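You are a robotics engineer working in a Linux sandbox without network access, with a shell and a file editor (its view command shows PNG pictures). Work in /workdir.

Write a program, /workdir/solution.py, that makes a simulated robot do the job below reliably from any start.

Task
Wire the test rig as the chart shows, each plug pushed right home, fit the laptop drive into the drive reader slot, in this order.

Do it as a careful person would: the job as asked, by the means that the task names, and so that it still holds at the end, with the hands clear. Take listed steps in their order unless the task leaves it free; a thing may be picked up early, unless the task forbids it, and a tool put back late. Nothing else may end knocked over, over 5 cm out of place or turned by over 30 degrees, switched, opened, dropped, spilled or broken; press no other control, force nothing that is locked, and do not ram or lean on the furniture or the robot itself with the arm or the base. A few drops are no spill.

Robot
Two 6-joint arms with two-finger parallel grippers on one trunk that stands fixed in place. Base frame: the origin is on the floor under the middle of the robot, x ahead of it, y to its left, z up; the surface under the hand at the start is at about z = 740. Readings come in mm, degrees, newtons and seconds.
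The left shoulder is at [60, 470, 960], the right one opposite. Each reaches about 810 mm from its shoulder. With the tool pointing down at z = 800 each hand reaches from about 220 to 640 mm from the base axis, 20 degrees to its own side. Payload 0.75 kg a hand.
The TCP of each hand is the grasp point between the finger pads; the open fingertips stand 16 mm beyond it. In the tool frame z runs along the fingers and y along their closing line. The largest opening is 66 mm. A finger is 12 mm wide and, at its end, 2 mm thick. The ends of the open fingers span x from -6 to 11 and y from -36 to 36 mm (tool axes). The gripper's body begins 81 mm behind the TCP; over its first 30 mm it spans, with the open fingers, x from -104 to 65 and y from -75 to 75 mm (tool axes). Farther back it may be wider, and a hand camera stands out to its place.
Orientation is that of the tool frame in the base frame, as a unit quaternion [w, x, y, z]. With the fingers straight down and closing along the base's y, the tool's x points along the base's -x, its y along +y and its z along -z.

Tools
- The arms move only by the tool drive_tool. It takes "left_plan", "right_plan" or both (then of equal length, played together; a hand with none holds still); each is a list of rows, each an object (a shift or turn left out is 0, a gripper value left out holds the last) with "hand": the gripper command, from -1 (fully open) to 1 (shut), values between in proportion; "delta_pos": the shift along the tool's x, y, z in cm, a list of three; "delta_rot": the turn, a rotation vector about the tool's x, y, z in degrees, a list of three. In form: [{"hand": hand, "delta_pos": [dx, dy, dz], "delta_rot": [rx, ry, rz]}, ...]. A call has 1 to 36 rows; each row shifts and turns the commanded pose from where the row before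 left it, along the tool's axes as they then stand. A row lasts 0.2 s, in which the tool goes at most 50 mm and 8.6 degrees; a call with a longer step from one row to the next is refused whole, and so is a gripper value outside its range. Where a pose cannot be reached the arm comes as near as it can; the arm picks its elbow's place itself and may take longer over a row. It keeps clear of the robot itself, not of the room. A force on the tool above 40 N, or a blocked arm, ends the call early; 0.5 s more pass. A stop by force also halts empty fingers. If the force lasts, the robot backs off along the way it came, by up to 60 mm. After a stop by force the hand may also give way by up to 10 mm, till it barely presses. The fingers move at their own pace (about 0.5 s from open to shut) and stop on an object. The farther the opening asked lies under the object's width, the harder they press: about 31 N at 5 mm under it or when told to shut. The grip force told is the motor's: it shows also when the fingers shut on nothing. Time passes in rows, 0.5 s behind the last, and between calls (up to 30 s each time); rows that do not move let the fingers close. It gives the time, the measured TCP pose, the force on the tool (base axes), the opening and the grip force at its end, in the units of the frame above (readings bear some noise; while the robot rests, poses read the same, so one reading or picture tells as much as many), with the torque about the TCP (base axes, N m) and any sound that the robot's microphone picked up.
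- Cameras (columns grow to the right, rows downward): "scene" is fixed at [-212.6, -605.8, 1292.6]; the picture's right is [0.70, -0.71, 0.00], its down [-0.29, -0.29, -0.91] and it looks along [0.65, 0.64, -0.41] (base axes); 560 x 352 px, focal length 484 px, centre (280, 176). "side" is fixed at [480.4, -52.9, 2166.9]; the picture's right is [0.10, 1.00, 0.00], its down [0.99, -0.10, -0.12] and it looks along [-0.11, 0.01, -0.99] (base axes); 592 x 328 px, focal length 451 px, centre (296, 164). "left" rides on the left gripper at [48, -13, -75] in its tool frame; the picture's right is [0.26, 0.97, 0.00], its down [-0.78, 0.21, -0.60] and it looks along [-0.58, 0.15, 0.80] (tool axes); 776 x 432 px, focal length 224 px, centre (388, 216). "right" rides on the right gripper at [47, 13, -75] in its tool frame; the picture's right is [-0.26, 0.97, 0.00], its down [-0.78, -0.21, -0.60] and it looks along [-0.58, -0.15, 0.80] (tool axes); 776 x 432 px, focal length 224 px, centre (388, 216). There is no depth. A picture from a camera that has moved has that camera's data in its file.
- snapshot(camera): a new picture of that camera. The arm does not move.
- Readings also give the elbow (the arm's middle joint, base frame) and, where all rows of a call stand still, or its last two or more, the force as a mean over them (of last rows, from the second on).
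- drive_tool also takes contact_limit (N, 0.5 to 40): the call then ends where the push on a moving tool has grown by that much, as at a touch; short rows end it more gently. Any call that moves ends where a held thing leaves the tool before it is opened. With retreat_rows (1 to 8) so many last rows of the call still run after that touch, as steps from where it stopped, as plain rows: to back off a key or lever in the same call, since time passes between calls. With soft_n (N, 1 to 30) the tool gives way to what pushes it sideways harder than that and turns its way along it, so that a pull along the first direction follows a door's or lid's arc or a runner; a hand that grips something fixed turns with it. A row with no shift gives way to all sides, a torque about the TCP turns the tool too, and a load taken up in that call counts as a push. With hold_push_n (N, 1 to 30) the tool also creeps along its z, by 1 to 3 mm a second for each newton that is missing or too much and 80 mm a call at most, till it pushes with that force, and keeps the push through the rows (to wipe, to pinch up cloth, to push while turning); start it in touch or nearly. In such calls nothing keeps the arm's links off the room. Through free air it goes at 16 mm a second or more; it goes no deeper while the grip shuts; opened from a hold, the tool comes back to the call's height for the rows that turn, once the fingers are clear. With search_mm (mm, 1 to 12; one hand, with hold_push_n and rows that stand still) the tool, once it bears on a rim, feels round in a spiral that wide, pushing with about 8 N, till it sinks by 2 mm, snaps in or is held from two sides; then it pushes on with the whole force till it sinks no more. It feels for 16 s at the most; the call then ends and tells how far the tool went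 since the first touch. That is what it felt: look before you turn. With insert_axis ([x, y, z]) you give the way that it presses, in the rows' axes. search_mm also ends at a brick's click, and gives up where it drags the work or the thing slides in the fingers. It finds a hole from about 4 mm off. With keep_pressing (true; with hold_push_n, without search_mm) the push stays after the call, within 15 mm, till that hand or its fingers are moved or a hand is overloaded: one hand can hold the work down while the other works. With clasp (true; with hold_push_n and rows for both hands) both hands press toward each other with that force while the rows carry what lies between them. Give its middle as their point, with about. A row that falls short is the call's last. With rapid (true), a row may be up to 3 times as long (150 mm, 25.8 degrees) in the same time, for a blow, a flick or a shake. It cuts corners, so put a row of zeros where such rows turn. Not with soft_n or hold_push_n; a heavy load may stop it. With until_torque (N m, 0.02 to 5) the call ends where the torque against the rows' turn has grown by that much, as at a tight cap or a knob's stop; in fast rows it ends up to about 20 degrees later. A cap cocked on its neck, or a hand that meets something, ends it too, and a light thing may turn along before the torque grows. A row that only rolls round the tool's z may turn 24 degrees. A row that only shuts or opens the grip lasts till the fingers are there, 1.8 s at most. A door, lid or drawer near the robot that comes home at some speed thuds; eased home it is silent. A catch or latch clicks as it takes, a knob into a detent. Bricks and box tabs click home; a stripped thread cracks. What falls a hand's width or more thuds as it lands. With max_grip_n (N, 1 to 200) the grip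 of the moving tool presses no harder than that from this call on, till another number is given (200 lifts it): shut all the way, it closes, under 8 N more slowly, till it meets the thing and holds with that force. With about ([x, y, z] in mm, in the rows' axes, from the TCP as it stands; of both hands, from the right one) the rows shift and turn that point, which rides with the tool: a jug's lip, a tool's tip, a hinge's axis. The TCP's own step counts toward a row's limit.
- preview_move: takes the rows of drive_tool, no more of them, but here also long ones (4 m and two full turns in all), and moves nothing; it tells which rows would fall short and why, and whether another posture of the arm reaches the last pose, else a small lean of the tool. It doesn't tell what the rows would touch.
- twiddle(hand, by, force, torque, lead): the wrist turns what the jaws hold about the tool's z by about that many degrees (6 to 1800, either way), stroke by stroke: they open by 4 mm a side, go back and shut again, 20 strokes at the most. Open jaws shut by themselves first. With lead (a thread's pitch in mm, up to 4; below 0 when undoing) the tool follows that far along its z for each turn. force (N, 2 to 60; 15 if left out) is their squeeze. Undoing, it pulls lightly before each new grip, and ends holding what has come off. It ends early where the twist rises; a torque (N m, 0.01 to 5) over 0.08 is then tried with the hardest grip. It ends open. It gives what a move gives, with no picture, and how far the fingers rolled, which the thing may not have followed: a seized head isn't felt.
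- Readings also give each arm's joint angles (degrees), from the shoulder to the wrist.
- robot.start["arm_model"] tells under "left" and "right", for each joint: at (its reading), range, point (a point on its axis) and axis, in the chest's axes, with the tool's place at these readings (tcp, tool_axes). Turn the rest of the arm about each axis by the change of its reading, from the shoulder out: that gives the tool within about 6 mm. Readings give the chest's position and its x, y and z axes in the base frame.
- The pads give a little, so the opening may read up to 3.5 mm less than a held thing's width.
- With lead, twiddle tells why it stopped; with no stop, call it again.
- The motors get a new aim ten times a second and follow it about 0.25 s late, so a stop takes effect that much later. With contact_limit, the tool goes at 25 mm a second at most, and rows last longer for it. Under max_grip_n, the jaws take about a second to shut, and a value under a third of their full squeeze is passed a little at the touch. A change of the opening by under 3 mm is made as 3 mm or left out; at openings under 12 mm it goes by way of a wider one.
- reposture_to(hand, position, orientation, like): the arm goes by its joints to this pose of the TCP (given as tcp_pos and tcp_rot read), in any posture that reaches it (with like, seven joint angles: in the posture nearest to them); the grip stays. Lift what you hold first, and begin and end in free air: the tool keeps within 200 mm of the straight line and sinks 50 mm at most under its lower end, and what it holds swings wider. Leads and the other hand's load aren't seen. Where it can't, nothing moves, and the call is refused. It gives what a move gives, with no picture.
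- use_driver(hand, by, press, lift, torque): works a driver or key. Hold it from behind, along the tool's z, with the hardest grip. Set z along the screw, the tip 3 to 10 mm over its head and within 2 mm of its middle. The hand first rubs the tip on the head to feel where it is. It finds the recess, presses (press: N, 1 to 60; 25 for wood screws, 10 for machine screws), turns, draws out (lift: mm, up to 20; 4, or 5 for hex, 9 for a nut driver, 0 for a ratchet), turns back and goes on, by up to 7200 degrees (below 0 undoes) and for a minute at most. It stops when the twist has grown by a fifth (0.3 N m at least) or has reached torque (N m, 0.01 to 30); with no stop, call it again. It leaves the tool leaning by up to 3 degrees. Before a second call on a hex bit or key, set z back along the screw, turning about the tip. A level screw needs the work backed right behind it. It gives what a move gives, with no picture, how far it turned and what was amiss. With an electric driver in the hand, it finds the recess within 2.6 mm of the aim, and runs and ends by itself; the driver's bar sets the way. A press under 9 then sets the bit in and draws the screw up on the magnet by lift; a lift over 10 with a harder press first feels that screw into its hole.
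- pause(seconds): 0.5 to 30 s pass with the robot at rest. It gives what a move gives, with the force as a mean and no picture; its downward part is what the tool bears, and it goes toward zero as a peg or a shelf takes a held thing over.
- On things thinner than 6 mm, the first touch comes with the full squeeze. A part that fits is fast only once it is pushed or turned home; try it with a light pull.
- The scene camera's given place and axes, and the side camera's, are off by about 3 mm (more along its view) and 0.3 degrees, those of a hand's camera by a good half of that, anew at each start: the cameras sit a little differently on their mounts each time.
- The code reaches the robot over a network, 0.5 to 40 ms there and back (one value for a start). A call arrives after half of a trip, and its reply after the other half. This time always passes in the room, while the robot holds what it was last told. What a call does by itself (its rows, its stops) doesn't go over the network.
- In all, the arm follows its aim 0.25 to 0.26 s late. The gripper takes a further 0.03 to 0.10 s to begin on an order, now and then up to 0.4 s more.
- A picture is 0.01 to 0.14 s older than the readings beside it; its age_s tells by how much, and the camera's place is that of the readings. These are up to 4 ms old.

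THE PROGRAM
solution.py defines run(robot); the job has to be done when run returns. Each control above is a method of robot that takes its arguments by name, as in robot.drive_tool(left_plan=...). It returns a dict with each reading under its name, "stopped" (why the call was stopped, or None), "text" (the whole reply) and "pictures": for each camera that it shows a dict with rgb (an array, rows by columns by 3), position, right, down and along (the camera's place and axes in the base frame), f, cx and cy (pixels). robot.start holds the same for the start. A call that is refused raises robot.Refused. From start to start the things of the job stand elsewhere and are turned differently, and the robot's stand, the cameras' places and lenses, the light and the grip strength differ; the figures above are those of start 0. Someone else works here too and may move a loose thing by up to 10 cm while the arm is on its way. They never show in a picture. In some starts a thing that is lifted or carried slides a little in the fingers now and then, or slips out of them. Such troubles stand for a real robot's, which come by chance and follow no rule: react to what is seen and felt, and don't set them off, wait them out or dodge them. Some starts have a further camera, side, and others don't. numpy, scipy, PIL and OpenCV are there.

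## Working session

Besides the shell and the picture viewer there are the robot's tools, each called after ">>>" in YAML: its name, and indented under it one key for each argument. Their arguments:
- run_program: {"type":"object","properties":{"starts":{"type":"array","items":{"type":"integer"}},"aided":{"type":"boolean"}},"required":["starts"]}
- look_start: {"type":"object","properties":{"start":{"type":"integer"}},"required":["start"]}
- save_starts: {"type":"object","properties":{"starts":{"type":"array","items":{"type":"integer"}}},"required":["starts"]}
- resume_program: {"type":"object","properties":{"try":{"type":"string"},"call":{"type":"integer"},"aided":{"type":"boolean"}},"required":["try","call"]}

Start 0 reads:
t: 0.0
left_tcp_pos: [346.6, 73.6, 994.2]
left_tcp_rot: [-0.004, 0.001, 1.0, 0.006]
left_contact_force: [0.2, 0.4, 0.3]
left_torque: [0.03, 0.0, 0.03]
left_opening: 65.9
left_gripper_force: 0.0
left_joint angles: [54.2, 27.7, 0.0, 63.1, 0.0, 90.1, 54.0]
left_elbow: [173.0, 314.1, 1197.9]
right_tcp_pos: [411.9, -305.6, 1058.9]
right_tcp_rot: [-0.005, -0.001, 1.0, -0.001]
right_contact_force: [0.3, 0.0, 0.6]
right_torque: [0.04, -0.01, -0.02]
right_opening: 65.9
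right_gripper_force: 0.0
right_joint angles: [25.0, 6.0, 0.0, 82.7, 0.2, 91.9, 24.8]
right_elbow: [142.0, -432.0, 1252.0]
chest position: [0.0, 0.1, 960.1]
chest axes: [[1.0, 0.0, 0.0], [0.0, 1.0, 0.0], [0.0, 0.0, 1.0]]
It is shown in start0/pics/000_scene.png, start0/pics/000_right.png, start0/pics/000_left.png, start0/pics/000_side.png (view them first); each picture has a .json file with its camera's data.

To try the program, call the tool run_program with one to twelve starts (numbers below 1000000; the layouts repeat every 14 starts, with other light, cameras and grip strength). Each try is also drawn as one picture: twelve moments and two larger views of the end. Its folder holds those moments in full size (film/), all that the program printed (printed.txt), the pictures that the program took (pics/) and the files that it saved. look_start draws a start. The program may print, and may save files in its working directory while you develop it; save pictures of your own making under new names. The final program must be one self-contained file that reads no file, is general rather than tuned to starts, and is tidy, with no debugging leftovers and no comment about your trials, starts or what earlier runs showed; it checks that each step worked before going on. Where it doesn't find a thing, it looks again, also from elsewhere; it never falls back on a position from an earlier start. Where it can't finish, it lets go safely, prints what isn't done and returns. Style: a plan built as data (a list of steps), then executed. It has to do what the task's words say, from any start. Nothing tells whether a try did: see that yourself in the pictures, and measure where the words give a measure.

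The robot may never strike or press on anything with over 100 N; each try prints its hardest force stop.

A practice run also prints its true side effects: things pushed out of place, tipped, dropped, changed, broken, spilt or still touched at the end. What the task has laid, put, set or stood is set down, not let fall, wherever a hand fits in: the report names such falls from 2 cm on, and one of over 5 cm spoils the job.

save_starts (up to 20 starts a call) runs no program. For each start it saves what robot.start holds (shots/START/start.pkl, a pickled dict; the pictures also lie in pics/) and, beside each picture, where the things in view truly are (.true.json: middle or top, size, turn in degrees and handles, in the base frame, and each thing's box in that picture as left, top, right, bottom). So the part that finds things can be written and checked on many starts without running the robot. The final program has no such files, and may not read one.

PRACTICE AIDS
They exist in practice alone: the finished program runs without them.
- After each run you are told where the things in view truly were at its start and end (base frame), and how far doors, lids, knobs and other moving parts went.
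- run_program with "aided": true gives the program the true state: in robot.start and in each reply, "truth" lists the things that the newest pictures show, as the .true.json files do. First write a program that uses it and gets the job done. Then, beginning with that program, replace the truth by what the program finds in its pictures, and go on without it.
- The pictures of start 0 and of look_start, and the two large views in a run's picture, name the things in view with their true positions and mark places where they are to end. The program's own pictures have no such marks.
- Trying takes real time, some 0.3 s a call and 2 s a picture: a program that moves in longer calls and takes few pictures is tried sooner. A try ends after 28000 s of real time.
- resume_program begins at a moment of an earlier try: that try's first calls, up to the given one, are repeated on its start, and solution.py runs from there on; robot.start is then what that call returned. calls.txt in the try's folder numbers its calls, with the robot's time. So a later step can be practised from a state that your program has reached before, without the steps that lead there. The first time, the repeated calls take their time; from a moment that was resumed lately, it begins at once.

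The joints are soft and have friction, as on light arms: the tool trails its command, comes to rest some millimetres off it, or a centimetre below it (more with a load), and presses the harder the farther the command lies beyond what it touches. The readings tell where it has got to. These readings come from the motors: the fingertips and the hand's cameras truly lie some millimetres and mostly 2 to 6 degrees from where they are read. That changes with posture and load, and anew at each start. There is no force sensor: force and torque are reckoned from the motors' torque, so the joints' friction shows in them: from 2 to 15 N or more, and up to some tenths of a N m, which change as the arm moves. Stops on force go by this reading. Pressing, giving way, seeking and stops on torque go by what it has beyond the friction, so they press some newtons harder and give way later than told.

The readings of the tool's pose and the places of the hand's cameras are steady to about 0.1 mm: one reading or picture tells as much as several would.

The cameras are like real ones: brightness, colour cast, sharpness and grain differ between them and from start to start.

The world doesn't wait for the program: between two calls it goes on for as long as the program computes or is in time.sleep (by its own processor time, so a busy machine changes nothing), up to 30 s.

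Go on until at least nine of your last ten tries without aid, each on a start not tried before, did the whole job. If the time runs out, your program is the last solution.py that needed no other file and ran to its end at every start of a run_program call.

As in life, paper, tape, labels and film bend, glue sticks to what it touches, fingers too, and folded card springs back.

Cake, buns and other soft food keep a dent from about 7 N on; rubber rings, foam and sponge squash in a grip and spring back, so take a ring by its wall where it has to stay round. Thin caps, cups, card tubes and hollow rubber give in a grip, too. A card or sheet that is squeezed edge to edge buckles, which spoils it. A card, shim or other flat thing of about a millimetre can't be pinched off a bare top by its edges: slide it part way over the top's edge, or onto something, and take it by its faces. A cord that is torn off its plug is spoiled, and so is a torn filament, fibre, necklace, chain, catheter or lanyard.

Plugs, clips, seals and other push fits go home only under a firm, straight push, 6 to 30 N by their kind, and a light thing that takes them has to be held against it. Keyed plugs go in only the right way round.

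```bash
cd /workdir; ls -laR . | head -50; cat start0/pics/*.json; nproc; free -g; python3 -c "import sys, cv2, scipy, numpy; print(sys.version, cv2.__version__, scipy.__version__, numpy.__version__)"; pip list 2>/dev/null
```

```text
.:
total 16
drwxr-xr-x  4 agent agent 4096 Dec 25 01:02 .
drwxr-xr-x 22 root  root  4096 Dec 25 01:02 ..
drwxr-xr-x  2 agent agent 4096 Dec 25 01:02 pics
drwxr-xr-x  3 agent agent 4096 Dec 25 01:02 start0

./pics:
total 8
drwxr-xr-x 2 agent agent 4096 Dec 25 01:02 .
drwxr-xr-x 4 agent agent 4096 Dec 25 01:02 ..

./start0:
total 12
drwxr-xr-x 3 agent agent 4096 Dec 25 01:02 .
drwxr-xr-x 4 agent agent 4096 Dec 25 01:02 ..
drwxr-xr-x 2 agent agent 4096 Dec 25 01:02 pics

./start0/pics:
total 1632
drwxr-xr-x 2 agent agent   4096 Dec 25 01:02 .
drwxr-xr-x 3 agent agent   4096 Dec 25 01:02 ..
-rw-r--r-- 1 agent agent    192 Jan  1  1970 000_left.json
-rw-r--r-- 1 agent agent 482833 Jan  1  1970 000_left.png
-rw-r--r-- 1 agent agent    198 Jan  1  1970 000_right.json
-rw-r--r-- 1 agent agent 530764 Jan  1  1970 000_right.png
-rw-r--r-- 1 agent agent    197 Jan  1  1970 000_scene.json
-rw-r--r-- 1 agent agent 301301 Jan  1  1970 000_scene.png
-rw-r--r-- 1 agent agent    195 Jan  1  1970 000_side.json
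-rw-r--r-- 1 agent agent 326195 Jan  1  1970 000_side.png
{"position": [300.6, 59.9, 1069.6], "right": [-0.2548, 0.967, 0.0142], "down": [0.7804, 0.197, 0.5935], "along": [0.571, 0.1622, -0.8047], "f": 223.5, "cx": 388.0, "cy": 216.0, "age_s": 0.035}{"position": [365.8, -292.9, 1134.8], "right": [0.2535, 0.9673, -0.0048], "down": [0.7824, -0.2022, 0.5891], "along": [0.5688, -0.153, -0.8081], "f": 223.5, "cx": 388.0, "cy": 216.0, "age_s": 0.039}{"position": [-212.6, -605.8, 1292.6], "right": [0.7012, -0.7129, 0.0], "down": [-0.291, -0.2862, -0.9129], "along": [0.6508, 0.6402, -0.4082], "f": 483.6, "cx": 280.0, "cy": 176.0, "age_s": 0.079}{"position": [480.4, -52.9, 2166.9], "right": [0.0993, 0.9951, 0.0], "down": [0.9884, -0.0986, -0.1154], "along": [-0.1148, 0.0115, -0.9933], "f": 450.6, "cx": 296.0, "cy": 164.0, "age_s": 0.061}2
               total        used        free      shared  buff/cache   available
Mem:               3           0           3           0           0           3
Swap:              0           0           0
3.13.15 (main, Aug  5 2026, 12:25:43) [GCC 15.3.0] 4.12.0 1.16.1 2.3.5
```

View /workdir/start0/pics/000_scene.png

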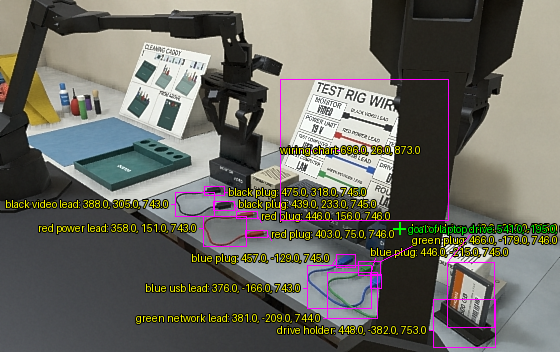

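View /workdir/start0/pics/000_right.png

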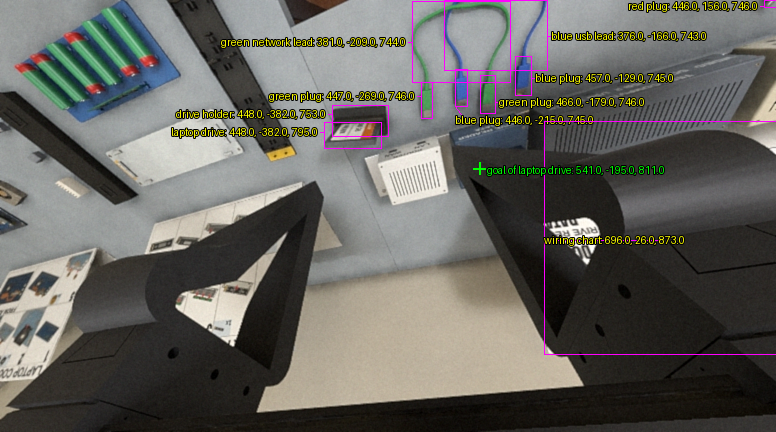

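View /workdir/start0/pics/000_left.png

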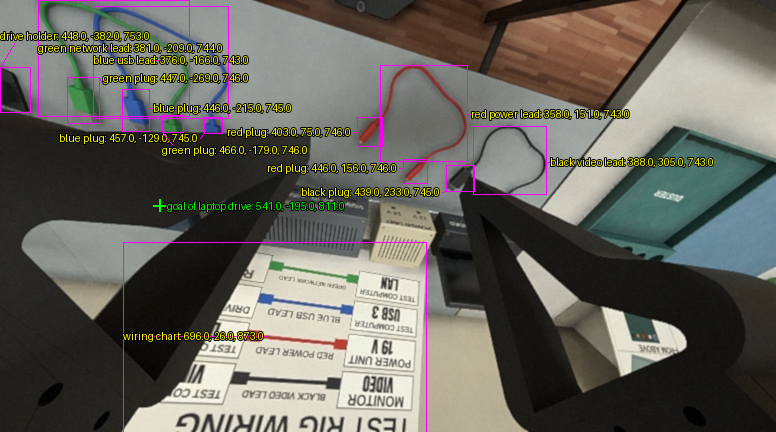

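View /workdir/start0/pics/000_side.png

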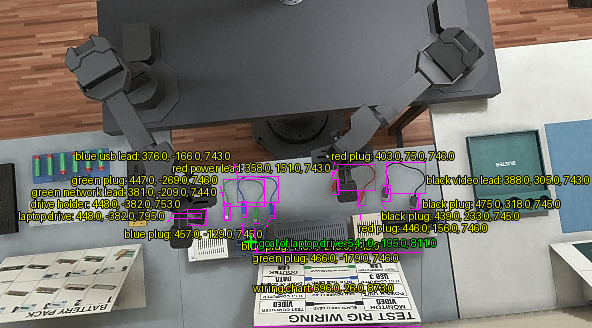

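>>> save_starts:
  starts: [0,1,2,3,4,5,6,7,8,9,10,11,12,13]

```text
shots/0: start.pkl, pics/000_scene.true.json, pics/000_right.true.json, pics/000_left.true.json, pics/000_side.true.json
shots/1: start.pkl, pics/000_scene.true.json, pics/000_right.true.json, pics/000_left.true.json, pics/000_side.true.json
shots/2: start.pkl, pics/000_scene.true.json, pics/000_right.true.json, pics/000_left.true.json, pics/000_side.true.json
shots/3: start.pkl, pics/000_scene.true.json, pics/000_right.true.json, pics/000_left.true.json, pics/000_side.true.json
shots/4: start.pkl, pics/000_scene.true.json, pics/000_right.true.json, pics/000_left.true.json, pics/000_side.true.json
shots/5: start.pkl, pics/000_scene.true.json, pics/000_right.true.json, pics/000_left.true.json, pics/000_side.true.json
shots/6: start.pkl, pics/000_scene.true.json, pics/000_right.true.json, pics/000_left.true.json, pics/000_side.true.json
shots/7: start.pkl, pics/000_scene.true.json, pics/000_right.true.json, pics/000_left.true.json, pics/000_side.true.json
shots/8: start.pkl, pics/000_scene.true.json, pics/000_right.true.json, pics/000_left.true.json, pics/000_side.true.json
shots/9: start.pkl, pics/000_scene.true.json, pics/000_right.true.json, pics/000_left.true.json, pics/000_side.true.json
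shots/10: start.pkl, pics/000_scene.true.json, pics/000_right.true.json, pics/000_left.true.json, pics/000_side.true.json
shots/11: start.pkl, pics/000_scene.true.json, pics/000_right.true.json, pics/000_left.true.json, pics/000_side.true.json
shots/12: start.pkl, pics/000_scene.true.json, pics/000_right.true.json, pics/000_left.true.json, pics/000_side.true.json
shots/13: start.pkl, pics/000_scene.true.json, pics/000_right.true.json, pics/000_left.true.json, pics/000_side.true.json
```

```bash
cd /workdir; ls shots/0/pics; cat shots/0/pics/000_side.true.json; echo; python3 -c "
import pickle
d=pickle.load(open('shots/0/start.pkl','rb'))
for k,v in d.items():
    if k=='pictures':
        for c,p in v.items(): print(c,{a:(b if a!='rgb' else b.shape) for a,b in p.items()})
    else: print(k,v)
"
```

```text
000_left.json
000_left.png
000_left.true.json
000_right.json
000_right.png
000_right.true.json
000_scene.json
000_scene.png
000_scene.true.json
000_side.json
000_side.png
000_side.true.json
{"time_s": 0.0, "things": [{"name": "black video lead", "centre": [388.0, 305.0, 743.0], "corners": [[352.0, 263.0, 742.0], [417.0, 242.0, 745.0], [453.0, 327.0, 745.0], [397.0, 363.0, 742.0]], "top_z": 746.0, "box": [386, 162, 425, 193]}, {"name": "black plug", "centre": [475.0, 318.0, 745.0], "size": [20.0, 11.0, 51.0], "yaw": -113.0, "tilt": 90, "foot_top_z": [740.0, 751.0], "box": [409, 193, 418, 209]}, {"name": "black plug", "centre": [439.0, 233.0, 745.0], "size": [20.0, 11.0, 51.0], "yaw": -113.0, "tilt": 90, "foot_top_z": [740.0, 751.0], "box": [381, 185, 390, 201]}, {"name": "red power lead", "centre": [358.0, 151.0, 743.0], "corners": [[316.0, 111.0, 742.0], [383.0, 85.0, 746.0], [426.0, 167.0, 746.0], [367.0, 207.0, 742.0]], "top_z": 746.0, "box": [337, 164, 375, 190]},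 {"name": "red plug", "centre": [446.0, 156.0, 746.0], "size": [12.0, 12.0, 50.0], "yaw": -118.0, "tilt": 90, "foot_top_z": [740.0, 752.0], "box": [358, 190, 365, 205]}, {"name": "red plug", "centre": [403.0, 75.0, 746.0], "size": [12.0, 12.0, 50.0], "yaw": -118.0, "tilt": 90, "foot_top_z": [740.0, 752.0], "box": [331, 179, 338, 194]}, {"name": "blue usb lead", "centre": [376.0, -166.0, 743.0], "corners": [[349.0, -214.0, 742.0], [423.0, -214.0, 745.0], [434.0, -127.0, 745.0], [368.0, -108.0, 742.0]], "top_z": 745.0, "box": [237, 176, 278, 202]}, {"name": "blue plug", "centre": [457.0, -129.0, 745.0], "size": [16.0, 10.0, 49.0], "yaw": -94.0, "tilt": 90, "foot_top_z": [740.0, 750.0], "box": [269, 202, 274, 218]}, {"name": "blue plug", "centre": [446.0, -215.0, 745.0], "size": [16.0, 10.0, 49.0], "yaw": -94.0, "tilt": 90, "foot_top_z": [740.0, 750.0], "box": [241, 201, 246, 217]}, {"name": "green network lead", "centre": [381.0, -209.0, 744.0], "corners": [[356.0, -264.0, 744.0], [424.0, -264.0, 746.0], [443.0, -174.0, 746.0], [374.0, -151.0, 743.0]], "top_z": 746.0, "box": [223, 179, 264, 206]}, {"name": "green plug", "centre": [466.0, -179.0, 746.0], "size": [15.0, 13.0, 51.0], "yaw": -100.0, "tilt": 90, "foot_top_z": [740.0, 753.0], "box": [253, 206, 259, 223]}, {"name": "green plug", "centre": [447.0, -269.0, 746.0], "size": [15.0, 13.0, 51.0], "yaw": -100.0, "tilt": 90, "foot_top_z": [740.0, 753.0], "box": [224, 203, 230, 220]}, {"name": "laptop drive", "centre": [448.0, -382.0, 795.0], "size": [70.0, 7.0, 100.0], "yaw": -103.0, "tilt": 0, "foot_top_z": [745.0, 845.0], "box": [171, 213, 201, 218]}, {"name": "drive reader slot", "top": [541.0, -195.0, 811.0], "size": [73.0, 10.0], "yaw": -90.0}, {"name": "drive holder", "centre": [448.0, -382.0, 753.0], "size": [90.0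, 48.0, 27.0], "yaw": -103.0, "tilt": 0, "foot_top_z": [740.0, 767.0], "box": [187, 209, 206, 225]}, {"name": "wiring chart", "centre": [696.0, 26.0, 873.0], "size": [420.0, 178.0, 265.0], "yaw": -94.0, "tilt": 0, "foot_top_z": [740.0, 1005.0], "box": [253, 252, 421, 326]}]}
stopped None
text t: 0.0
left_tcp_pos: [346.6, 73.6, 994.2]
left_tcp_rot: [-0.004, 0.001, 1.0, 0.006]
left_contact_force: [0.2, 0.4, 0.3]
left_torque: [0.03, 0.0, 0.03]
left_opening: 65.9
left_gripper_force: 0.0
left_joint angles: [54.2, 27.7, 0.0, 63.1, 0.0, 90.1, 54.0]
left_elbow: [173.0, 314.1, 1197.9]
right_tcp_pos: [411.9, -305.6, 1058.9]
right_tcp_rot: [-0.005, -0.001, 1.0, -0.001]
right_contact_force: [0.3, 0.0, 0.6]
right_torque: [0.04, -0.01, -0.02]
right_opening: 65.9
right_gripper_force: 0.0
right_joint angles: [25.0, 6.0, 0.0, 82.7, 0.2, 91.9, 24.8]
right_elbow: [142.0, -432.0, 1252.0]
chest position: [0.0, 0.1, 960.1]
chest axes: [[1.0, 0.0, 0.0], [0.0, 1.0, 0.0], [0.0, 0.0, 1.0]]
t 0.0
left_tcp_pos [346.6, 73.6, 994.2]
left_tcp_rot [-0.004, 0.001, 1.0, 0.006]
left_contact_force [0.2, 0.4, 0.3]
left_torque [0.03, 0.0, 0.03]
left_opening 65.9
left_gripper_force 0.0
left_joint angles [54.2, 27.7, 0.0, 63.1, 0.0, 90.1, 54.0]
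left_elbow [173.0, 314.1, 1197.9]
right_tcp_pos [411.9, -305.6, 1058.9]
right_tcp_rot [-0.005, -0.001, 1.0, -0.001]
right_contact_force [0.3, 0.0, 0.6]
right_torque [0.04, -0.01, -0.02]
right_opening 65.9
right_gripper_force 0.0
right_joint angles [25.0, 6.0, 0.0, 82.7, 0.2, 91.9, 24.8]
right_elbow [142.0, -432.0, 1252.0]
chest position [0.0, 0.1, 960.1]
chest axes [[1.0, 0.0, 0.0], [0.0, 1.0, 0.0], [0.0, 0.0, 1.0]]
scene {'position': array([-212.6, -605.8, 1292.6]), 'right': array([ 0.7012, -0.7129,  0.    ]), 'down': array([-0.291 , -0.2862, -0.9129]), 'along': array([ 0.6508,  0.6402, -0.4082]), 'f': 483.6, 'cx': 280.0, 'cy': 176.0, 'age_s': 0.079, 'rgb': (352, 560, 3)}
right {'position': array([ 365.8, -292.9, 1134.8]), 'right': array([ 0.2535,  0.9673, -0.0048]), 'down': array([ 0.7824, -0.2022,  0.5891]), 'along': array([ 0.5688, -0.153 , -0.8081]), 'f': 223.5, 'cx': 388.0, 'cy': 216.0, 'age_s': 0.039, 'rgb': (432, 776, 3)}
left {'position': array([ 300.6,   59.9, 1069.6]), 'right': array([-0.2548,  0.967 ,  0.0142]), 'down': array([0.7804, 0.197 , 0.5935]), 'along': array([ 0.571 ,  0.1622, -0.8047]), 'f': 223.5, 'cx': 388.0, 'cy': 216.0, 'age_s': 0.035, 'rgb': (432, 776, 3)}
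side {'position': array([ 480.4,  -52.9, 2166.9]), 'right': array([0.0993, 0.9951, 0.    ]), 'down': array([ 0.9884, -0.0986, -0.1154]), 'along': array([-0.1148,  0.0115, -0.9933]), 'f': 450.6, 'cx': 296.0, 'cy': 164.0, 'age_s': 0.061, 'rgb': (328, 592, 3)}
arm_model {'left': {'at': [54.16, 27.71, 0.0, 63.05, -0.02, 90.12, 54.01], 'range': [[-175.0, 175.0], [-104.0, 70.0], [0.0, 0.0], [2.0, 178.0], [-175.0, 175.0], [-105.0, 126.0], [-175.0, 175.0]], 'point': [[60.0, 470.0, -48.0], [60.0, 470.0, 0.0], [60.0, 470.0, 0.0], [172.5, 314.2, 237.9], [289.6, 152.1, 235.3], [348.2, 71.0, 233.9], [347.3, 72.3, 129.2]], 'axis': [[0.0, 0.0, -1.0], [0.8107, 0.5855, 0.0], [0.0, 0.0, 0.0], [0.8107, 0.5855, 0.0], [-0.5855, 0.8106, 0.0133], [0.8107, 0.5855, 0.0004], [0.0087, -0.0127, 0.9999]], 'slides': [False, False, False, False, False, False, False], 'tcp': [346.5, 73.5, 34.2], 'tool_axes': [[-1.0, 0.0018, 0.008], [0.0019, 0.9999, 0.0127], [-0.0079, 0.0127, -0.9999]]}, 'right': {'at': [24.97, 6.03, 0.0, 82.71, 0.16, 91.93, 24.83], 'range': [[-175.0, 175.0], [-104.0, 70.0], [0.0, 0.0], [2.0, 178.0], [-175.0, 175.0], [-105.0, 126.0], [-175.0, 175.0]], 'point': [[60.0, -470.0, -48.1], [60.0, -470.0, 0.0], [60.0, -470.0, 0.0], [142.3, -431.7, 292.1], [323.5, -347.3, 296.5], [414.2, -305.1, 298.7], [412.9, -305.4, 193.9]], 'axis': [[0.0, 0.0, 1.0], [-0.4221, 0.9066, 0.0], [0.0, 0.0, 0.0], [-0.4221, 0.9066, 0.0], [0.9063, 0.422, 0.0219], [-0.4221, 0.9065, 0.0027], [-0.0118, -0.0025, -0.9999]], 'slides': [False, False, False, False, False, False, False], 'tcp': [411.9, -305.6, 98.9], 'tool_axes': [[-0.9999, -0.0016, 0.011], [-0.0016, 1.0, -0.0025], [-0.011, -0.0025, -0.9999]]}}
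```

```bash
cd /workdir; mkdir -p tmp; cat > tools.py <<'E'
import pickle, json, numpy as np, cv2
def load(s): return pickle.load(open(f'/workdir/shots/{s}/start.pkl','rb'))
def save(p,rgb): cv2.imwrite(p,cv2.cvtColor(np.ascontiguousarray(rgb),cv2.COLOR_RGB2BGR))
def up(im,k): return cv2.resize(im,None,fx=k,fy=k,interpolation=cv2.INTER_CUBIC)
def grid(ims,n):
    h=max(i.shape[0] for i in ims); w=max(i.shape[1] for i in ims)
    R=(len(ims)+n-1)//n
    o=np.zeros((R*h,n*w,3),np.uint8)
    for k,i in enumerate(ims):
        o[(k//n)*h:(k//n)*h+i.shape[0],(k%n)*w:(k%n)*w+i.shape[1]]=i
    return o
E
python3 -c "
from tools import *
for s in range(14):
    d=load(s); print(s,list(d['pictures']),d['left_tcp_pos'],d['right_tcp_pos'],d['chest position'],{c:(p['rgb'].shape,p['f']) for c,p in d['pictures'].items()})
    T={}
    import glob
    for f in glob.glob(f'shots/{s}/pics/*.true.json'):
        for t in json.load(open(f))['things']:
            t.pop('box',None); t.pop('corners',None); T[json.dumps(t)]=t
    for k in sorted(T): 
        t=T[k]; print('    ',t['name'],t.get('centre',t.get('top')),t.get('size'),t.get('yaw'),t.get('foot_top_z'))
save('tmp/a.png',grid([load(s)['pictures']['scene']['rgb'] for s in range(12)],3))
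"
```

```text
0 ['scene', 'right', 'left', 'side'] [346.6, 73.6, 994.2] [411.9, -305.6, 1058.9] [0.0, 0.1, 960.1] {'scene': ((352, 560, 3), 483.6), 'right': ((432, 776, 3), 223.5), 'left': ((432, 776, 3), 223.5), 'side': ((328, 592, 3), 450.6)}
     black plug [439.0, 233.0, 745.0] [20.0, 11.0, 51.0] -113.0 [740.0, 751.0]
     black plug [475.0, 318.0, 745.0] [20.0, 11.0, 51.0] -113.0 [740.0, 751.0]
     black video lead [388.0, 305.0, 743.0] None None None
     blue plug [446.0, -215.0, 745.0] [16.0, 10.0, 49.0] -94.0 [740.0, 750.0]
     blue plug [457.0, -129.0, 745.0] [16.0, 10.0, 49.0] -94.0 [740.0, 750.0]
     blue usb lead [376.0, -166.0, 743.0] None None None
     drive holder [448.0, -382.0, 753.0] [90.0, 48.0, 27.0] -103.0 [740.0, 767.0]
     drive reader slot [541.0, -195.0, 811.0] [73.0, 10.0] -90.0 None
     green network lead [381.0, -209.0, 744.0] None None None
     green plug [447.0, -269.0, 746.0] [15.0, 13.0, 51.0] -100.0 [740.0, 753.0]
     green plug [466.0, -179.0, 746.0] [15.0, 13.0, 51.0] -100.0 [740.0, 753.0]
     laptop drive [448.0, -382.0, 795.0] [70.0, 7.0, 100.0] -103.0 [745.0, 845.0]
     red plug [403.0, 75.0, 746.0] [12.0, 12.0, 50.0] -118.0 [740.0, 752.0]
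     red plug [446.0, 156.0, 746.0] [12.0, 12.0, 50.0] -118.0 [740.0, 752.0]
     red power lead [358.0, 151.0, 743.0] None None None
     wiring chart [696.0, 26.0, 873.0] [420.0, 178.0, 265.0] -94.0 [740.0, 1005.0]
1 ['scene', 'right', 'left', 'side'] [354.4, 3.2, 993.8] [392.9, -422.8, 1115.1] [0.1, -0.0, 959.9] {'scene': ((352, 560, 3), 483.6), 'right': ((432, 776, 3), 223.5), 'left': ((432, 776, 3), 223.5), 'side': ((328, 592, 3), 372.9)}
     battery shell [346.0, -645.0, 747.0] [238.0, 58.0, 15.0] -2.0 [740.0, 755.0]
     black plug [420.0, 173.0, 745.0] [20.0, 11.0, 51.0] -118.0 [740.0, 751.0]
     black plug [464.0, 254.0, 745.0] [20.0, 11.0, 51.0] -118.0 [740.0, 751.0]
     black video lead [376.0, 249.0, 743.0] None None None
     blue plug [427.0, -170.0, 745.0] [16.0, 10.0, 49.0] -66.0 [740.0, 750.0]
     blue plug [465.0, -254.0, 745.0] [16.0, 10.0, 49.0] -66.0 [740.0, 750.0]
     blue usb lead [378.0, -242.0, 743.0] None None None
     drive holder [401.0, -512.0, 753.0] [90.0, 48.0, 27.0] -142.0 [740.0, 767.0]
     drive reader slot [542.0, -295.0, 811.0] [73.0, 10.0] -90.0 None
     green network lead [317.0, -312.0, 743.0] None None None
     green plug [393.0, -361.0, 746.0] [15.0, 13.0, 51.0] -92.0 [740.0, 753.0]
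     green plug [396.0, -269.0, 747.0] [15.0, 13.0, 51.0] -92.0 [740.0, 754.0]
     laptop drive [401.0, -512.0, 795.0] [70.0, 7.0, 100.0] -142.0 [745.0, 845.0]
     red plug [387.0, 71.0, 746.0] [12.0, 12.0, 50.0] -76.0 [740.0, 752.0]
     red plug [409.0, -18.0, 746.0] [12.0, 12.0, 50.0] -76.0 [740.0, 752.0]
     red power lead [325.0, 9.0, 743.0] None None None
2 ['scene', 'right', 'left', 'side'] [339.7, 100.5, 994.7] [401.7, -310.5, 1070.3] [0.2, -0.0, 959.9] {'scene': ((352, 560, 3), 471.4), 'right': ((432, 776, 3), 223.5), 'left': ((432, 776, 3), 223.5), 'side': ((328, 592, 3), 399.3)}
     battery shell [346.0, -545.0, 747.0] [238.0, 58.0, 15.0] -2.0 [740.0, 755.0]
     black plug [448.0, 340.0, 745.0] [20.0, 11.0, 51.0] -84.0 [740.0, 751.0]
     black plug [458.0, 248.0, 745.0] [20.0, 11.0, 51.0] -84.0 [740.0, 751.0]
     black video lead [379.0, 286.0, 743.0] None None None
     blue plug [402.0, 15.0, 745.0] [16.0, 10.0, 49.0] -76.0 [740.0, 751.0]
     blue plug [425.0, -74.0, 745.0] [16.0, 10.0, 49.0] -76.0 [740.0, 750.0]
     blue usb lead [341.0, -48.0, 743.0] None None None
     drive holder [454.0, -381.0, 753.0] [90.0, 48.0, 27.0] -90.0 [740.0, 767.0]
     drive reader slot [541.0, -195.0, 811.0] [73.0, 10.0] -90.0 None
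     green network lead [379.0, -253.0, 743.0] None None None
     green plug [445.0, -193.0, 746.0] [15.0, 13.0, 51.0] -78.0 [740.0, 753.0]
     green plug [464.0, -283.0, 746.0] [15.0, 13.0, 51.0] -78.0 [740.0, 753.0]
     laptop drive [454.0, -381.0, 795.0] [70.0, 7.0, 100.0] -90.0 [745.0, 845.0]
     red plug [427.0, 110.0, 746.0] [12.0, 12.0, 50.0] -63.0 [740.0, 752.0]
     red plug [469.0, 28.0, 746.0] [12.0, 12.0, 50.0] -63.0 [740.0, 752.0]
     red power lead [381.0, 35.0, 743.0] None None None
3 ['scene', 'right', 'left', 'side'] [347.0, 71.7, 1020.7] [365.2, -204.5, 1047.7] [-0.2, 0.1, 960.0] {'scene': ((352, 560, 3), 483.6), 'right': ((432, 776, 3), 223.5), 'left': ((432, 776, 3), 223.5), 'side': ((328, 592, 3), 363.0)}
     black plug [430.0, 243.0, 745.0] [20.0, 11.0, 51.0] -64.0 [740.0, 751.0]
     black plug [471.0, 160.0, 745.0] [20.0, 11.0, 51.0] -64.0 [740.0, 751.0]
     black video lead [378.0, 200.0, 743.0] None None None
     blue plug [402.0, -85.0, 745.0] [16.0, 10.0, 49.0] -95.0 [740.0, 750.0]
     blue plug [409.0, 7.0, 745.0] [16.0, 10.0, 49.0] -95.0 [740.0, 750.0]
     blue usb lead [331.0, -32.0, 743.0] None None None
     drive holder [455.0, -375.0, 753.0] [90.0, 48.0, 27.0] -140.0 [740.0, 767.0]
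     drive reader slot [541.0, -195.0, 811.0] [73.0, 10.0] -90.0 None
     green network lead [319.0, -212.0, 743.0] None None None
     green plug [380.0, -278.0, 746.0] [15.0, 13.0, 51.0] -106.0 [740.0, 753.0]
     green plug [405.0, -189.0, 746.0] [15.0, 13.0, 51.0] -106.0 [740.0, 753.0]
     laptop drive [455.0, -375.0, 795.0] [70.0, 7.0, 100.0] -140.0 [745.0, 845.0]
     red plug [357.0, 158.0, 746.0] [12.0, 12.0, 50.0] -76.0 [739.0, 753.0]
     red plug [379.0, 70.0, 746.0] [12.0, 12.0, 50.0] -76.0 [739.0, 753.0]
     red power lead [295.0, 96.0, 741.0] None None None
     wiring chart [718.0, -9.0, 873.0] [420.0, 178.0, 265.0] -86.0 [740.0, 1005.0]
4 ['scene', 'right', 'left', 'side'] [341.6, 93.5, 995.1] [312.5, -166.6, 1100.1] [-0.1, -0.0, 960.0] {'scene': ((352, 560, 3), 479.3), 'right': ((432, 776, 3), 223.5), 'left': ((432, 776, 3), 223.5), 'side': ((328, 592, 3), 450.6)}
     black plug [393.0, 229.0, 745.0] [20.0, 11.0, 51.0] -101.0 [740.0, 751.0]
     black plug [411.0, 319.0, 745.0] [20.0, 11.0, 51.0] -101.0 [740.0, 751.0]
     black video lead [329.0, 288.0, 743.0] None None None
     blue plug [439.0, -22.0, 745.0] [16.0, 10.0, 49.0] -87.0 [740.0, 750.0]
     blue plug [444.0, -114.0, 745.0] [16.0, 10.0, 49.0] -87.0 [740.0, 750.0]
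     blue usb lead [366.0, -73.0, 743.0] None None None
     drive holder [435.0, -405.0, 753.0] [90.0, 48.0, 27.0] -126.0 [740.0, 767.0]
     drive reader slot [541.0, -195.0, 811.0] [73.0, 10.0] -90.0 None
     green network lead [345.0, -213.0, 743.0] None None None
     green plug [388.0, -291.0, 746.0] [15.0, 13.0, 51.0] -120.0 [740.0, 753.0]
     green plug [435.0, -212.0, 746.0] [15.0, 13.0, 51.0] -120.0 [740.0, 753.0]
     laptop drive [435.0, -405.0, 795.0] [70.0, 7.0, 100.0] -126.0 [745.0, 845.0]
     red plug [425.0, 50.0, 746.0] [12.0, 12.0, 50.0] -92.0 [740.0, 752.0]
     red plug [428.0, 142.0, 746.0] [12.0, 12.0, 50.0] -92.0 [740.0, 752.0]
     red power lead [351.0, 98.0, 743.0] None None None
     wiring chart [722.0, -72.0, 873.0] [420.0, 178.0, 265.0] -86.0 [740.0, 1005.0]
5 ['scene', 'right', 'left', 'side'] [344.7, 80.6, 1031.2] [343.4, -239.3, 1089.6] [0.1, 0.1, 960.0] {'scene': ((352, 560, 3), 483.6), 'right': ((432, 776, 3), 223.5), 'left': ((432, 776, 3), 223.5), 'side': ((328, 592, 3), 450.6)}
     black plug [453.0, 249.0, 745.0] [20.0, 11.0, 51.0] -81.0 [740.0, 751.0]
     black plug [468.0, 158.0, 745.0] [20.0, 11.0, 51.0] -81.0 [740.0, 751.0]
     black video lead [386.0, 192.0, 743.0] None None None
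     blue plug [411.0, 1.0, 745.0] [16.0, 10.0, 49.0] -86.0 [740.0, 750.0]
     blue plug [417.0, -90.0, 745.0] [16.0, 10.0, 49.0] -86.0 [740.0, 750.0]
     blue usb lead [339.0, -50.0, 743.0] None None None
     drive holder [421.0, -398.0, 753.0] [90.0, 48.0, 27.0] -125.0 [740.0, 767.0]
     drive reader slot [542.0, -195.0, 811.0] [73.0, 10.0] -90.0 None
     green network lead [332.0, -230.0, 743.0] None None None
     green plug [380.0, -155.0, 746.0] [15.0, 13.0, 51.0] -63.0 [740.0, 753.0]
     green plug [421.0, -237.0, 746.0] [15.0, 13.0, 51.0] -63.0 [740.0, 753.0]
     laptop drive [421.0, -398.0, 795.0] [70.0, 7.0, 100.0] -125.0 [745.0, 845.0]
     red plug [362.0, 70.0, 746.0] [12.0, 12.0, 50.0] -108.0 [740.0, 752.0]
     red plug [390.0, 157.0, 746.0] [12.0, 12.0, 50.0] -108.0 [740.0, 752.0]
     red power lead [304.0, 137.0, 742.0] None None None
6 ['scene', 'right', 'left', 'side'] [343.6, 86.7, 1014.6] [348.3, -275.7, 1063.2] [0.1, -0.1, 960.1] {'scene': ((352, 560, 3), 399.4), 'right': ((432, 776, 3), 223.5), 'left': ((432, 776, 3), 223.5), 'side': ((328, 592, 3), 355.8)}
     black plug [409.0, 279.0, 745.0] [20.0, 11.0, 51.0] -70.0 [740.0, 751.0]
     black plug [441.0, 193.0, 745.0] [20.0, 11.0, 51.0] -70.0 [740.0, 751.0]
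     black video lead [354.0, 210.0, 743.0] None None None
     blue plug [408.0, -66.0, 745.0] [16.0, 10.0, 49.0] -110.0 [740.0, 750.0]
     blue plug [439.0, 20.0, 745.0] [16.0, 10.0, 49.0] -109.0 [740.0, 750.0]
     blue usb lead [353.0, 2.0, 744.0] None None None
     drive holder [428.0, -371.0, 753.0] [90.0, 48.0, 27.0] -111.0 [740.0, 767.0]
     drive reader slot [541.0, -195.0, 811.0] [73.0, 10.0] -90.0 None
     green network lead [339.0, -220.0, 743.0] None None None
     green plug [398.0, -152.0, 746.0] [15.0, 13.0, 51.0] -72.0 [740.0, 753.0]
     green plug [427.0, -239.0, 746.0] [15.0, 13.0, 51.0] -72.0 [740.0, 753.0]
     laptop drive [428.0, -371.0, 795.0] [70.0, 7.0, 100.0] -111.0 [745.0, 845.0]
     red plug [474.0, -19.0, 746.0] [12.0, 12.0, 50.0] -92.0 [740.0, 752.0]
     red plug [478.0, 73.0, 746.0] [12.0, 12.0, 50.0] -92.0 [740.0, 752.0]
     red power lead [401.0, 30.0, 743.0] None None None
     wiring chart [704.0, 14.0, 873.0] [420.0, 178.0, 265.0] -92.0 [740.0, 1005.0]
7 ['scene', 'right', 'left', 'side'] [341.3, 93.8, 994.8] [338.0, -247.3, 1071.4] [0.0, 0.0, 960.2] {'scene': ((352, 560, 3), 447.5), 'right': ((432, 776, 3), 223.5), 'left': ((432, 776, 3), 223.5), 'side': ((328, 592, 3), 368.9)}
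     black plug [393.0, 282.0, 745.0] [20.0, 11.0, 51.0] -58.0 [740.0, 751.0]
     black plug [442.0, 204.0, 745.0] [20.0, 11.0, 51.0] -58.0 [740.0, 751.0]
     black video lead [354.0, 204.0, 743.0] None None None
     blue plug [440.0, -11.0, 745.0] [16.0, 10.0, 49.0] -79.0 [740.0, 750.0]
     blue plug [458.0, -102.0, 745.0] [16.0, 10.0, 49.0] -79.0 [740.0, 750.0]
     blue usb lead [376.0, -71.0, 743.0] None None None
     drive holder [430.0, -404.0, 753.0] [90.0, 48.0, 27.0] -162.0 [740.0, 767.0]
     drive reader slot [542.0, -195.0, 811.0] [73.0, 10.0] -90.0 None
     green network lead [388.0, -260.0, 743.0] None None None
     green plug [444.0, -330.0, 746.0] [15.0, 13.0, 51.0] -110.0 [740.0, 753.0]
     green plug [475.0, -243.0, 746.0] [15.0, 13.0, 51.0] -110.0 [740.0, 753.0]
     laptop drive [430.0, -404.0, 795.0] [70.0, 7.0, 100.0] -162.0 [745.0, 845.0]
     red plug [361.0, 42.0, 746.0] [12.0, 12.0, 50.0] -106.0 [740.0, 752.0]
     red plug [386.0, 130.0, 746.0] [12.0, 12.0, 50.0] -106.0 [739.0, 752.0]
     red power lead [302.0, 107.0, 742.0] None None None
     wiring chart [693.0, -92.0, 873.0] [420.0, 178.0, 265.0] -91.0 [740.0, 1005.0]
8 ['scene', 'right', 'left', 'side'] [281.3, 72.3, 1047.3] [395.1, -208.6, 995.7] [-0.0, 0.0, 959.9] {'scene': ((352, 560, 3), 355.7), 'right': ((432, 776, 3), 223.5), 'left': ((432, 776, 3), 223.5), 'side': ((328, 592, 3), 401.8)}
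     black plug [413.0, 259.0, 745.0] [20.0, 11.0, 51.0] -104.0 [740.0, 751.0]
     black plug [436.0, 348.0, 745.0] [20.0, 11.0, 51.0] -104.0 [740.0, 751.0]
     black video lead [352.0, 322.0, 743.0] None None None
     blue plug [399.0, -163.0, 749.0] [16.0, 10.0, 49.0] -94.0 [744.0, 755.0]
     blue plug [419.0, -47.0, 745.0] [16.0, 10.0, 49.0] -76.0 [740.0, 750.0]
     blue usb lead [334.0, -108.0, 744.0] None None None
     drive holder [400.0, -390.0, 753.0] [90.0, 48.0, 27.0] -144.0 [740.0, 767.0]
     drive reader slot [541.0, -195.0, 811.0] [73.0, 10.0] -90.0 None
     green network lead [360.0, -187.0, 743.0] None None None
     green plug [391.0, -272.0, 746.0] [15.0, 13.0, 51.0] -127.0 [740.0, 753.0]
     green plug [457.0, -187.0, 746.0] [15.0, 13.0, 51.0] -117.0 [740.0, 753.0]
     laptop drive [400.0, -390.0, 795.0] [70.0, 7.0, 100.0] -144.0 [745.0, 845.0]
     red plug [419.0, 112.0, 746.0] [12.0, 12.0, 50.0] -81.0 [740.0, 752.0]
     red plug [433.0, 21.0, 746.0] [12.0, 12.0, 50.0] -81.0 [740.0, 752.0]
     red power lead [351.0, 55.0, 743.0] None None None
     wiring chart [718.0, -38.0, 873.0] [420.0, 178.0, 265.0] -91.0 [740.0, 1005.0]
9 ['scene', 'right', 'left', 'side'] [353.5, 18.5, 993.0] [282.6, -214.2, 1120.4] [-0.1, -0.1, 960.2] {'scene': ((352, 560, 3), 469.5), 'right': ((432, 776, 3), 223.5), 'left': ((432, 776, 3), 223.5), 'side': ((328, 592, 3), 355.4)}
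     black plug [431.0, 230.0, 745.0] [20.0, 11.0, 51.0] -61.0 [740.0, 751.0]
     black plug [475.0, 149.0, 745.0] [20.0, 11.0, 51.0] -61.0 [740.0, 751.0]
     black video lead [387.0, 153.0, 743.0] None None None
     blue plug [428.0, -142.0, 745.0] [16.0, 10.0, 49.0] -75.0 [740.0, 750.0]
     blue plug [453.0, -231.0, 745.0] [16.0, 10.0, 49.0] -75.0 [740.0, 750.0]
     blue usb lead [369.0, -218.0, 745.0] None None None
     drive reader slot [542.0, -245.0, 811.0] [73.0, 10.0] -90.0 None
     green network lead [345.0, -336.0, 743.0] None None None
     green plug [386.0, -256.0, 746.0] [15.0, 13.0, 51.0] -58.0 [740.0, 753.0]
     green plug [434.0, -335.0, 746.0] [15.0, 13.0, 51.0] -58.0 [740.0, 753.0]
     laptop drive [400.0, -434.0, 795.0] [70.0, 7.0, 100.0] -132.0 [745.0, 845.0]
     red plug [449.0, -1.0, 746.0] [12.0, 12.0, 50.0] -89.0 [740.0, 752.0]
     red plug [450.0, -93.0, 746.0] [12.0, 12.0, 50.0] -89.0 [740.0, 752.0]
     red power lead [374.0, -48.0, 743.0] None None None
     wiring chart [711.0, -79.0, 873.0] [420.0, 178.0, 265.0] -87.0 [740.0, 1005.0]
10 ['scene', 'right', 'left', 'side'] [279.0, 80.7, 1068.2] [418.3, -233.4, 995.8] [-0.0, 0.0, 960.0] {'scene': ((352, 560, 3), 371.4), 'right': ((432, 776, 3), 223.5), 'left': ((432, 776, 3), 223.5), 'side': ((328, 592, 3), 450.6)}
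     black plug [440.0, 180.0, 745.0] [20.0, 11.0, 51.0] -109.0 [740.0, 751.0]
     black plug [469.0, 267.0, 745.0] [20.0, 11.0, 51.0] -109.0 [740.0, 751.0]
     black video lead [384.0, 248.0, 743.0] None None None
     blue plug [467.0, -90.0, 745.0] [16.0, 10.0, 49.0] -93.0 [740.0, 750.0]
     blue plug [473.0, 1.0, 745.0] [16.0, 10.0, 49.0] -93.0 [740.0, 750.0]
     blue usb lead [395.0, -40.0, 743.0] None None None
     drive holder [437.0, -380.0, 753.0] [90.0, 48.0, 27.0] -97.0 [740.0, 767.0]
     drive reader slot [541.0, -195.0, 811.0] [73.0, 10.0] -90.0 None
     green network lead [297.0, -183.0, 742.0] None None None
     green plug [365.0, -241.0, 746.0] [15.0, 13.0, 51.0] -99.0 [740.0, 753.0]
     green plug [380.0, -150.0, 746.0] [15.0, 13.0, 51.0] -99.0 [740.0, 753.0]
     laptop drive [437.0, -380.0, 795.0] [70.0, 7.0, 100.0] -97.0 [745.0, 845.0]
     red plug [396.0, 135.0, 746.0] [12.0, 12.0, 50.0] -83.0 [740.0, 752.0]
     red plug [408.0, 43.0, 746.0] [12.0, 12.0, 50.0] -83.0 [740.0, 752.0]
     red power lead [328.0, 79.0, 743.0] None None None
     wiring chart [699.0, -115.0, 873.0] [420.0, 178.0, 265.0] -85.0 [740.0, 1005.0]
11 ['scene', 'right', 'left', 'side'] [336.2, 111.2, 996.1] [355.9, -219.0, 1035.3] [0.1, 0.1, 960.0] {'scene': ((352, 560, 3), 461.6), 'right': ((432, 776, 3), 223.5), 'left': ((432, 776, 3), 223.5), 'side': ((328, 592, 3), 297.6)}
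     black plug [359.0, 303.0, 745.0] [20.0, 11.0, 51.0] -61.0 [740.0, 751.0]
     black plug [405.0, 224.0, 746.0] [20.0, 11.0, 51.0] -61.0 [740.0, 751.0]
     black video lead [317.0, 227.0, 744.0] None None None
     blue plug [435.0, -125.0, 745.0] [16.0, 10.0, 49.0] -117.0 [740.0, 750.0]
     blue plug [477.0, -43.0, 745.0] [16.0, 10.0, 49.0] -117.0 [740.0, 750.0]
     blue usb lead [389.0, -50.0, 743.0] None None None
     drive holder [406.0, -394.0, 753.0] [90.0, 48.0, 27.0] -118.0 [740.0, 767.0]
     drive reader slot [541.0, -195.0, 811.0] [73.0, 10.0] -90.0 None
     green network lead [387.0, -283.0, 743.0] None None None
     green plug [454.0, -224.0, 746.0] [15.0, 13.0, 51.0] -79.0 [740.0, 753.0]
     green plug [471.0, -314.0, 746.0] [15.0, 13.0, 51.0] -79.0 [740.0, 753.0]
     laptop drive [406.0, -394.0, 795.0] [70.0, 7.0, 100.0] -118.0 [745.0, 845.0]
     red plug [417.0, 85.0, 746.0] [12.0, 12.0, 50.0] -107.0 [740.0, 752.0]
     red plug [443.0, 174.0, 746.0] [12.0, 12.0, 50.0] -107.0 [740.0, 752.0]
     red power lead [358.0, 151.0, 743.0] None None None
     wiring chart [699.0, -105.0, 873.0] [420.0, 178.0, 265.0] -92.0 [740.0, 1005.0]
12 ['scene', 'right', 'left', 'side'] [346.8, 72.0, 1035.9] [356.4, -272.6, 1070.7] [0.0, -0.0, 960.0] {'scene': ((352, 560, 3), 467.8), 'right': ((432, 776, 3), 223.5), 'left': ((432, 776, 3), 223.5), 'side': ((328, 592, 3), 450.6)}
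     black plug [406.0, 343.0, 745.0] [20.0, 11.0, 51.0] -76.0 [740.0, 751.0]
     black plug [428.0, 254.0, 745.0] [20.0, 11.0, 51.0] -76.0 [740.0, 751.0]
     black video lead [344.0, 280.0, 743.0] None None None
     blue plug [396.0, -75.0, 745.0] [16.0, 10.0, 49.0] -115.0 [740.0, 750.0]
     blue plug [425.0, 13.0, 745.0] [16.0, 10.0, 49.0] -116.0 [740.0, 750.0]
     blue usb lead [343.0, 0.0, 744.0] None None None
     drive holder [414.0, -374.0, 753.0] [90.0, 48.0, 27.0] -138.0 [740.0, 767.0]
     drive reader slot [541.0, -195.0, 811.0] [73.0, 10.0] -90.0 None
     green network lead [349.0, -221.0, 743.0] None None None
     green plug [415.0, -282.0, 746.0] [15.0, 13.0, 51.0] -101.0 [740.0, 753.0]
     green plug [434.0, -191.0, 746.0] [15.0, 13.0, 51.0] -102.0 [740.0, 753.0]
     laptop drive [414.0, -374.0, 795.0] [70.0, 7.0, 100.0] -138.0 [745.0, 845.0]
     red plug [355.0, 155.0, 746.0] [12.0, 12.0, 50.0] -68.0 [740.0, 752.0]
     red plug [400.0, 71.0, 746.0] [12.0, 12.0, 50.0] -69.0 [740.0, 753.0]
     red power lead [308.0, 84.0, 742.0] None None None
     wiring chart [696.0, 37.0, 873.0] [420.0, 178.0, 265.0] -94.0 [740.0, 1005.0]
13 ['scene', 'right', 'left', 'side'] [350.6, 52.1, 1017.4] [307.9, -175.7, 1069.0] [-0.3, 0.1, 960.1] {'scene': ((352, 560, 3), 479.5), 'right': ((432, 776, 3), 223.5), 'left': ((432, 776, 3), 223.5), 'side': ((328, 592, 3), 378.1)}
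     black plug [432.0, 241.0, 745.0] [20.0, 11.0, 51.0] -118.0 [740.0, 751.0]
     black plug [475.0, 322.0, 745.0] [20.0, 11.0, 51.0] -118.0 [740.0, 751.0]
     black video lead [387.0, 317.0, 743.0] None None None
     blue plug [404.0, -80.0, 745.0] [16.0, 10.0, 49.0] -116.0 [740.0, 750.0]
     blue plug [442.0, 6.0, 746.0] [16.0, 10.0, 49.0] -114.0 [740.0, 751.0]
     blue usb lead [355.0, -5.0, 744.0] None None None
     drive holder [438.0, -402.0, 753.0] [90.0, 48.0, 27.0] -145.0 [740.0, 767.0]
     drive reader slot [541.0, -195.0, 811.0] [73.0, 10.0] -90.0 None
     green network lead [389.0, -181.0, 743.0] None None None
     green plug [440.0, -256.0, 746.0] [15.0, 13.0, 51.0] -115.0 [740.0, 753.0]
     green plug [477.0, -172.0, 746.0] [15.0, 13.0, 51.0] -116.0 [740.0, 753.0]
     laptop drive [438.0, -402.0, 795.0] [70.0, 7.0, 100.0] -145.0 [745.0, 845.0]
     red plug [432.0, 151.0, 746.0] [12.0, 12.0, 50.0] -71.0 [740.0, 752.0]
     red plug [462.0, 64.0, 746.0] [12.0, 12.0, 50.0] -71.0 [740.0, 752.0]
     red power lead [376.0, 83.0, 743.0] None None None
     wiring chart [704.0, -78.0, 873.0] [420.0, 178.0, 265.0] -88.0 [740.0, 1005.0]
```

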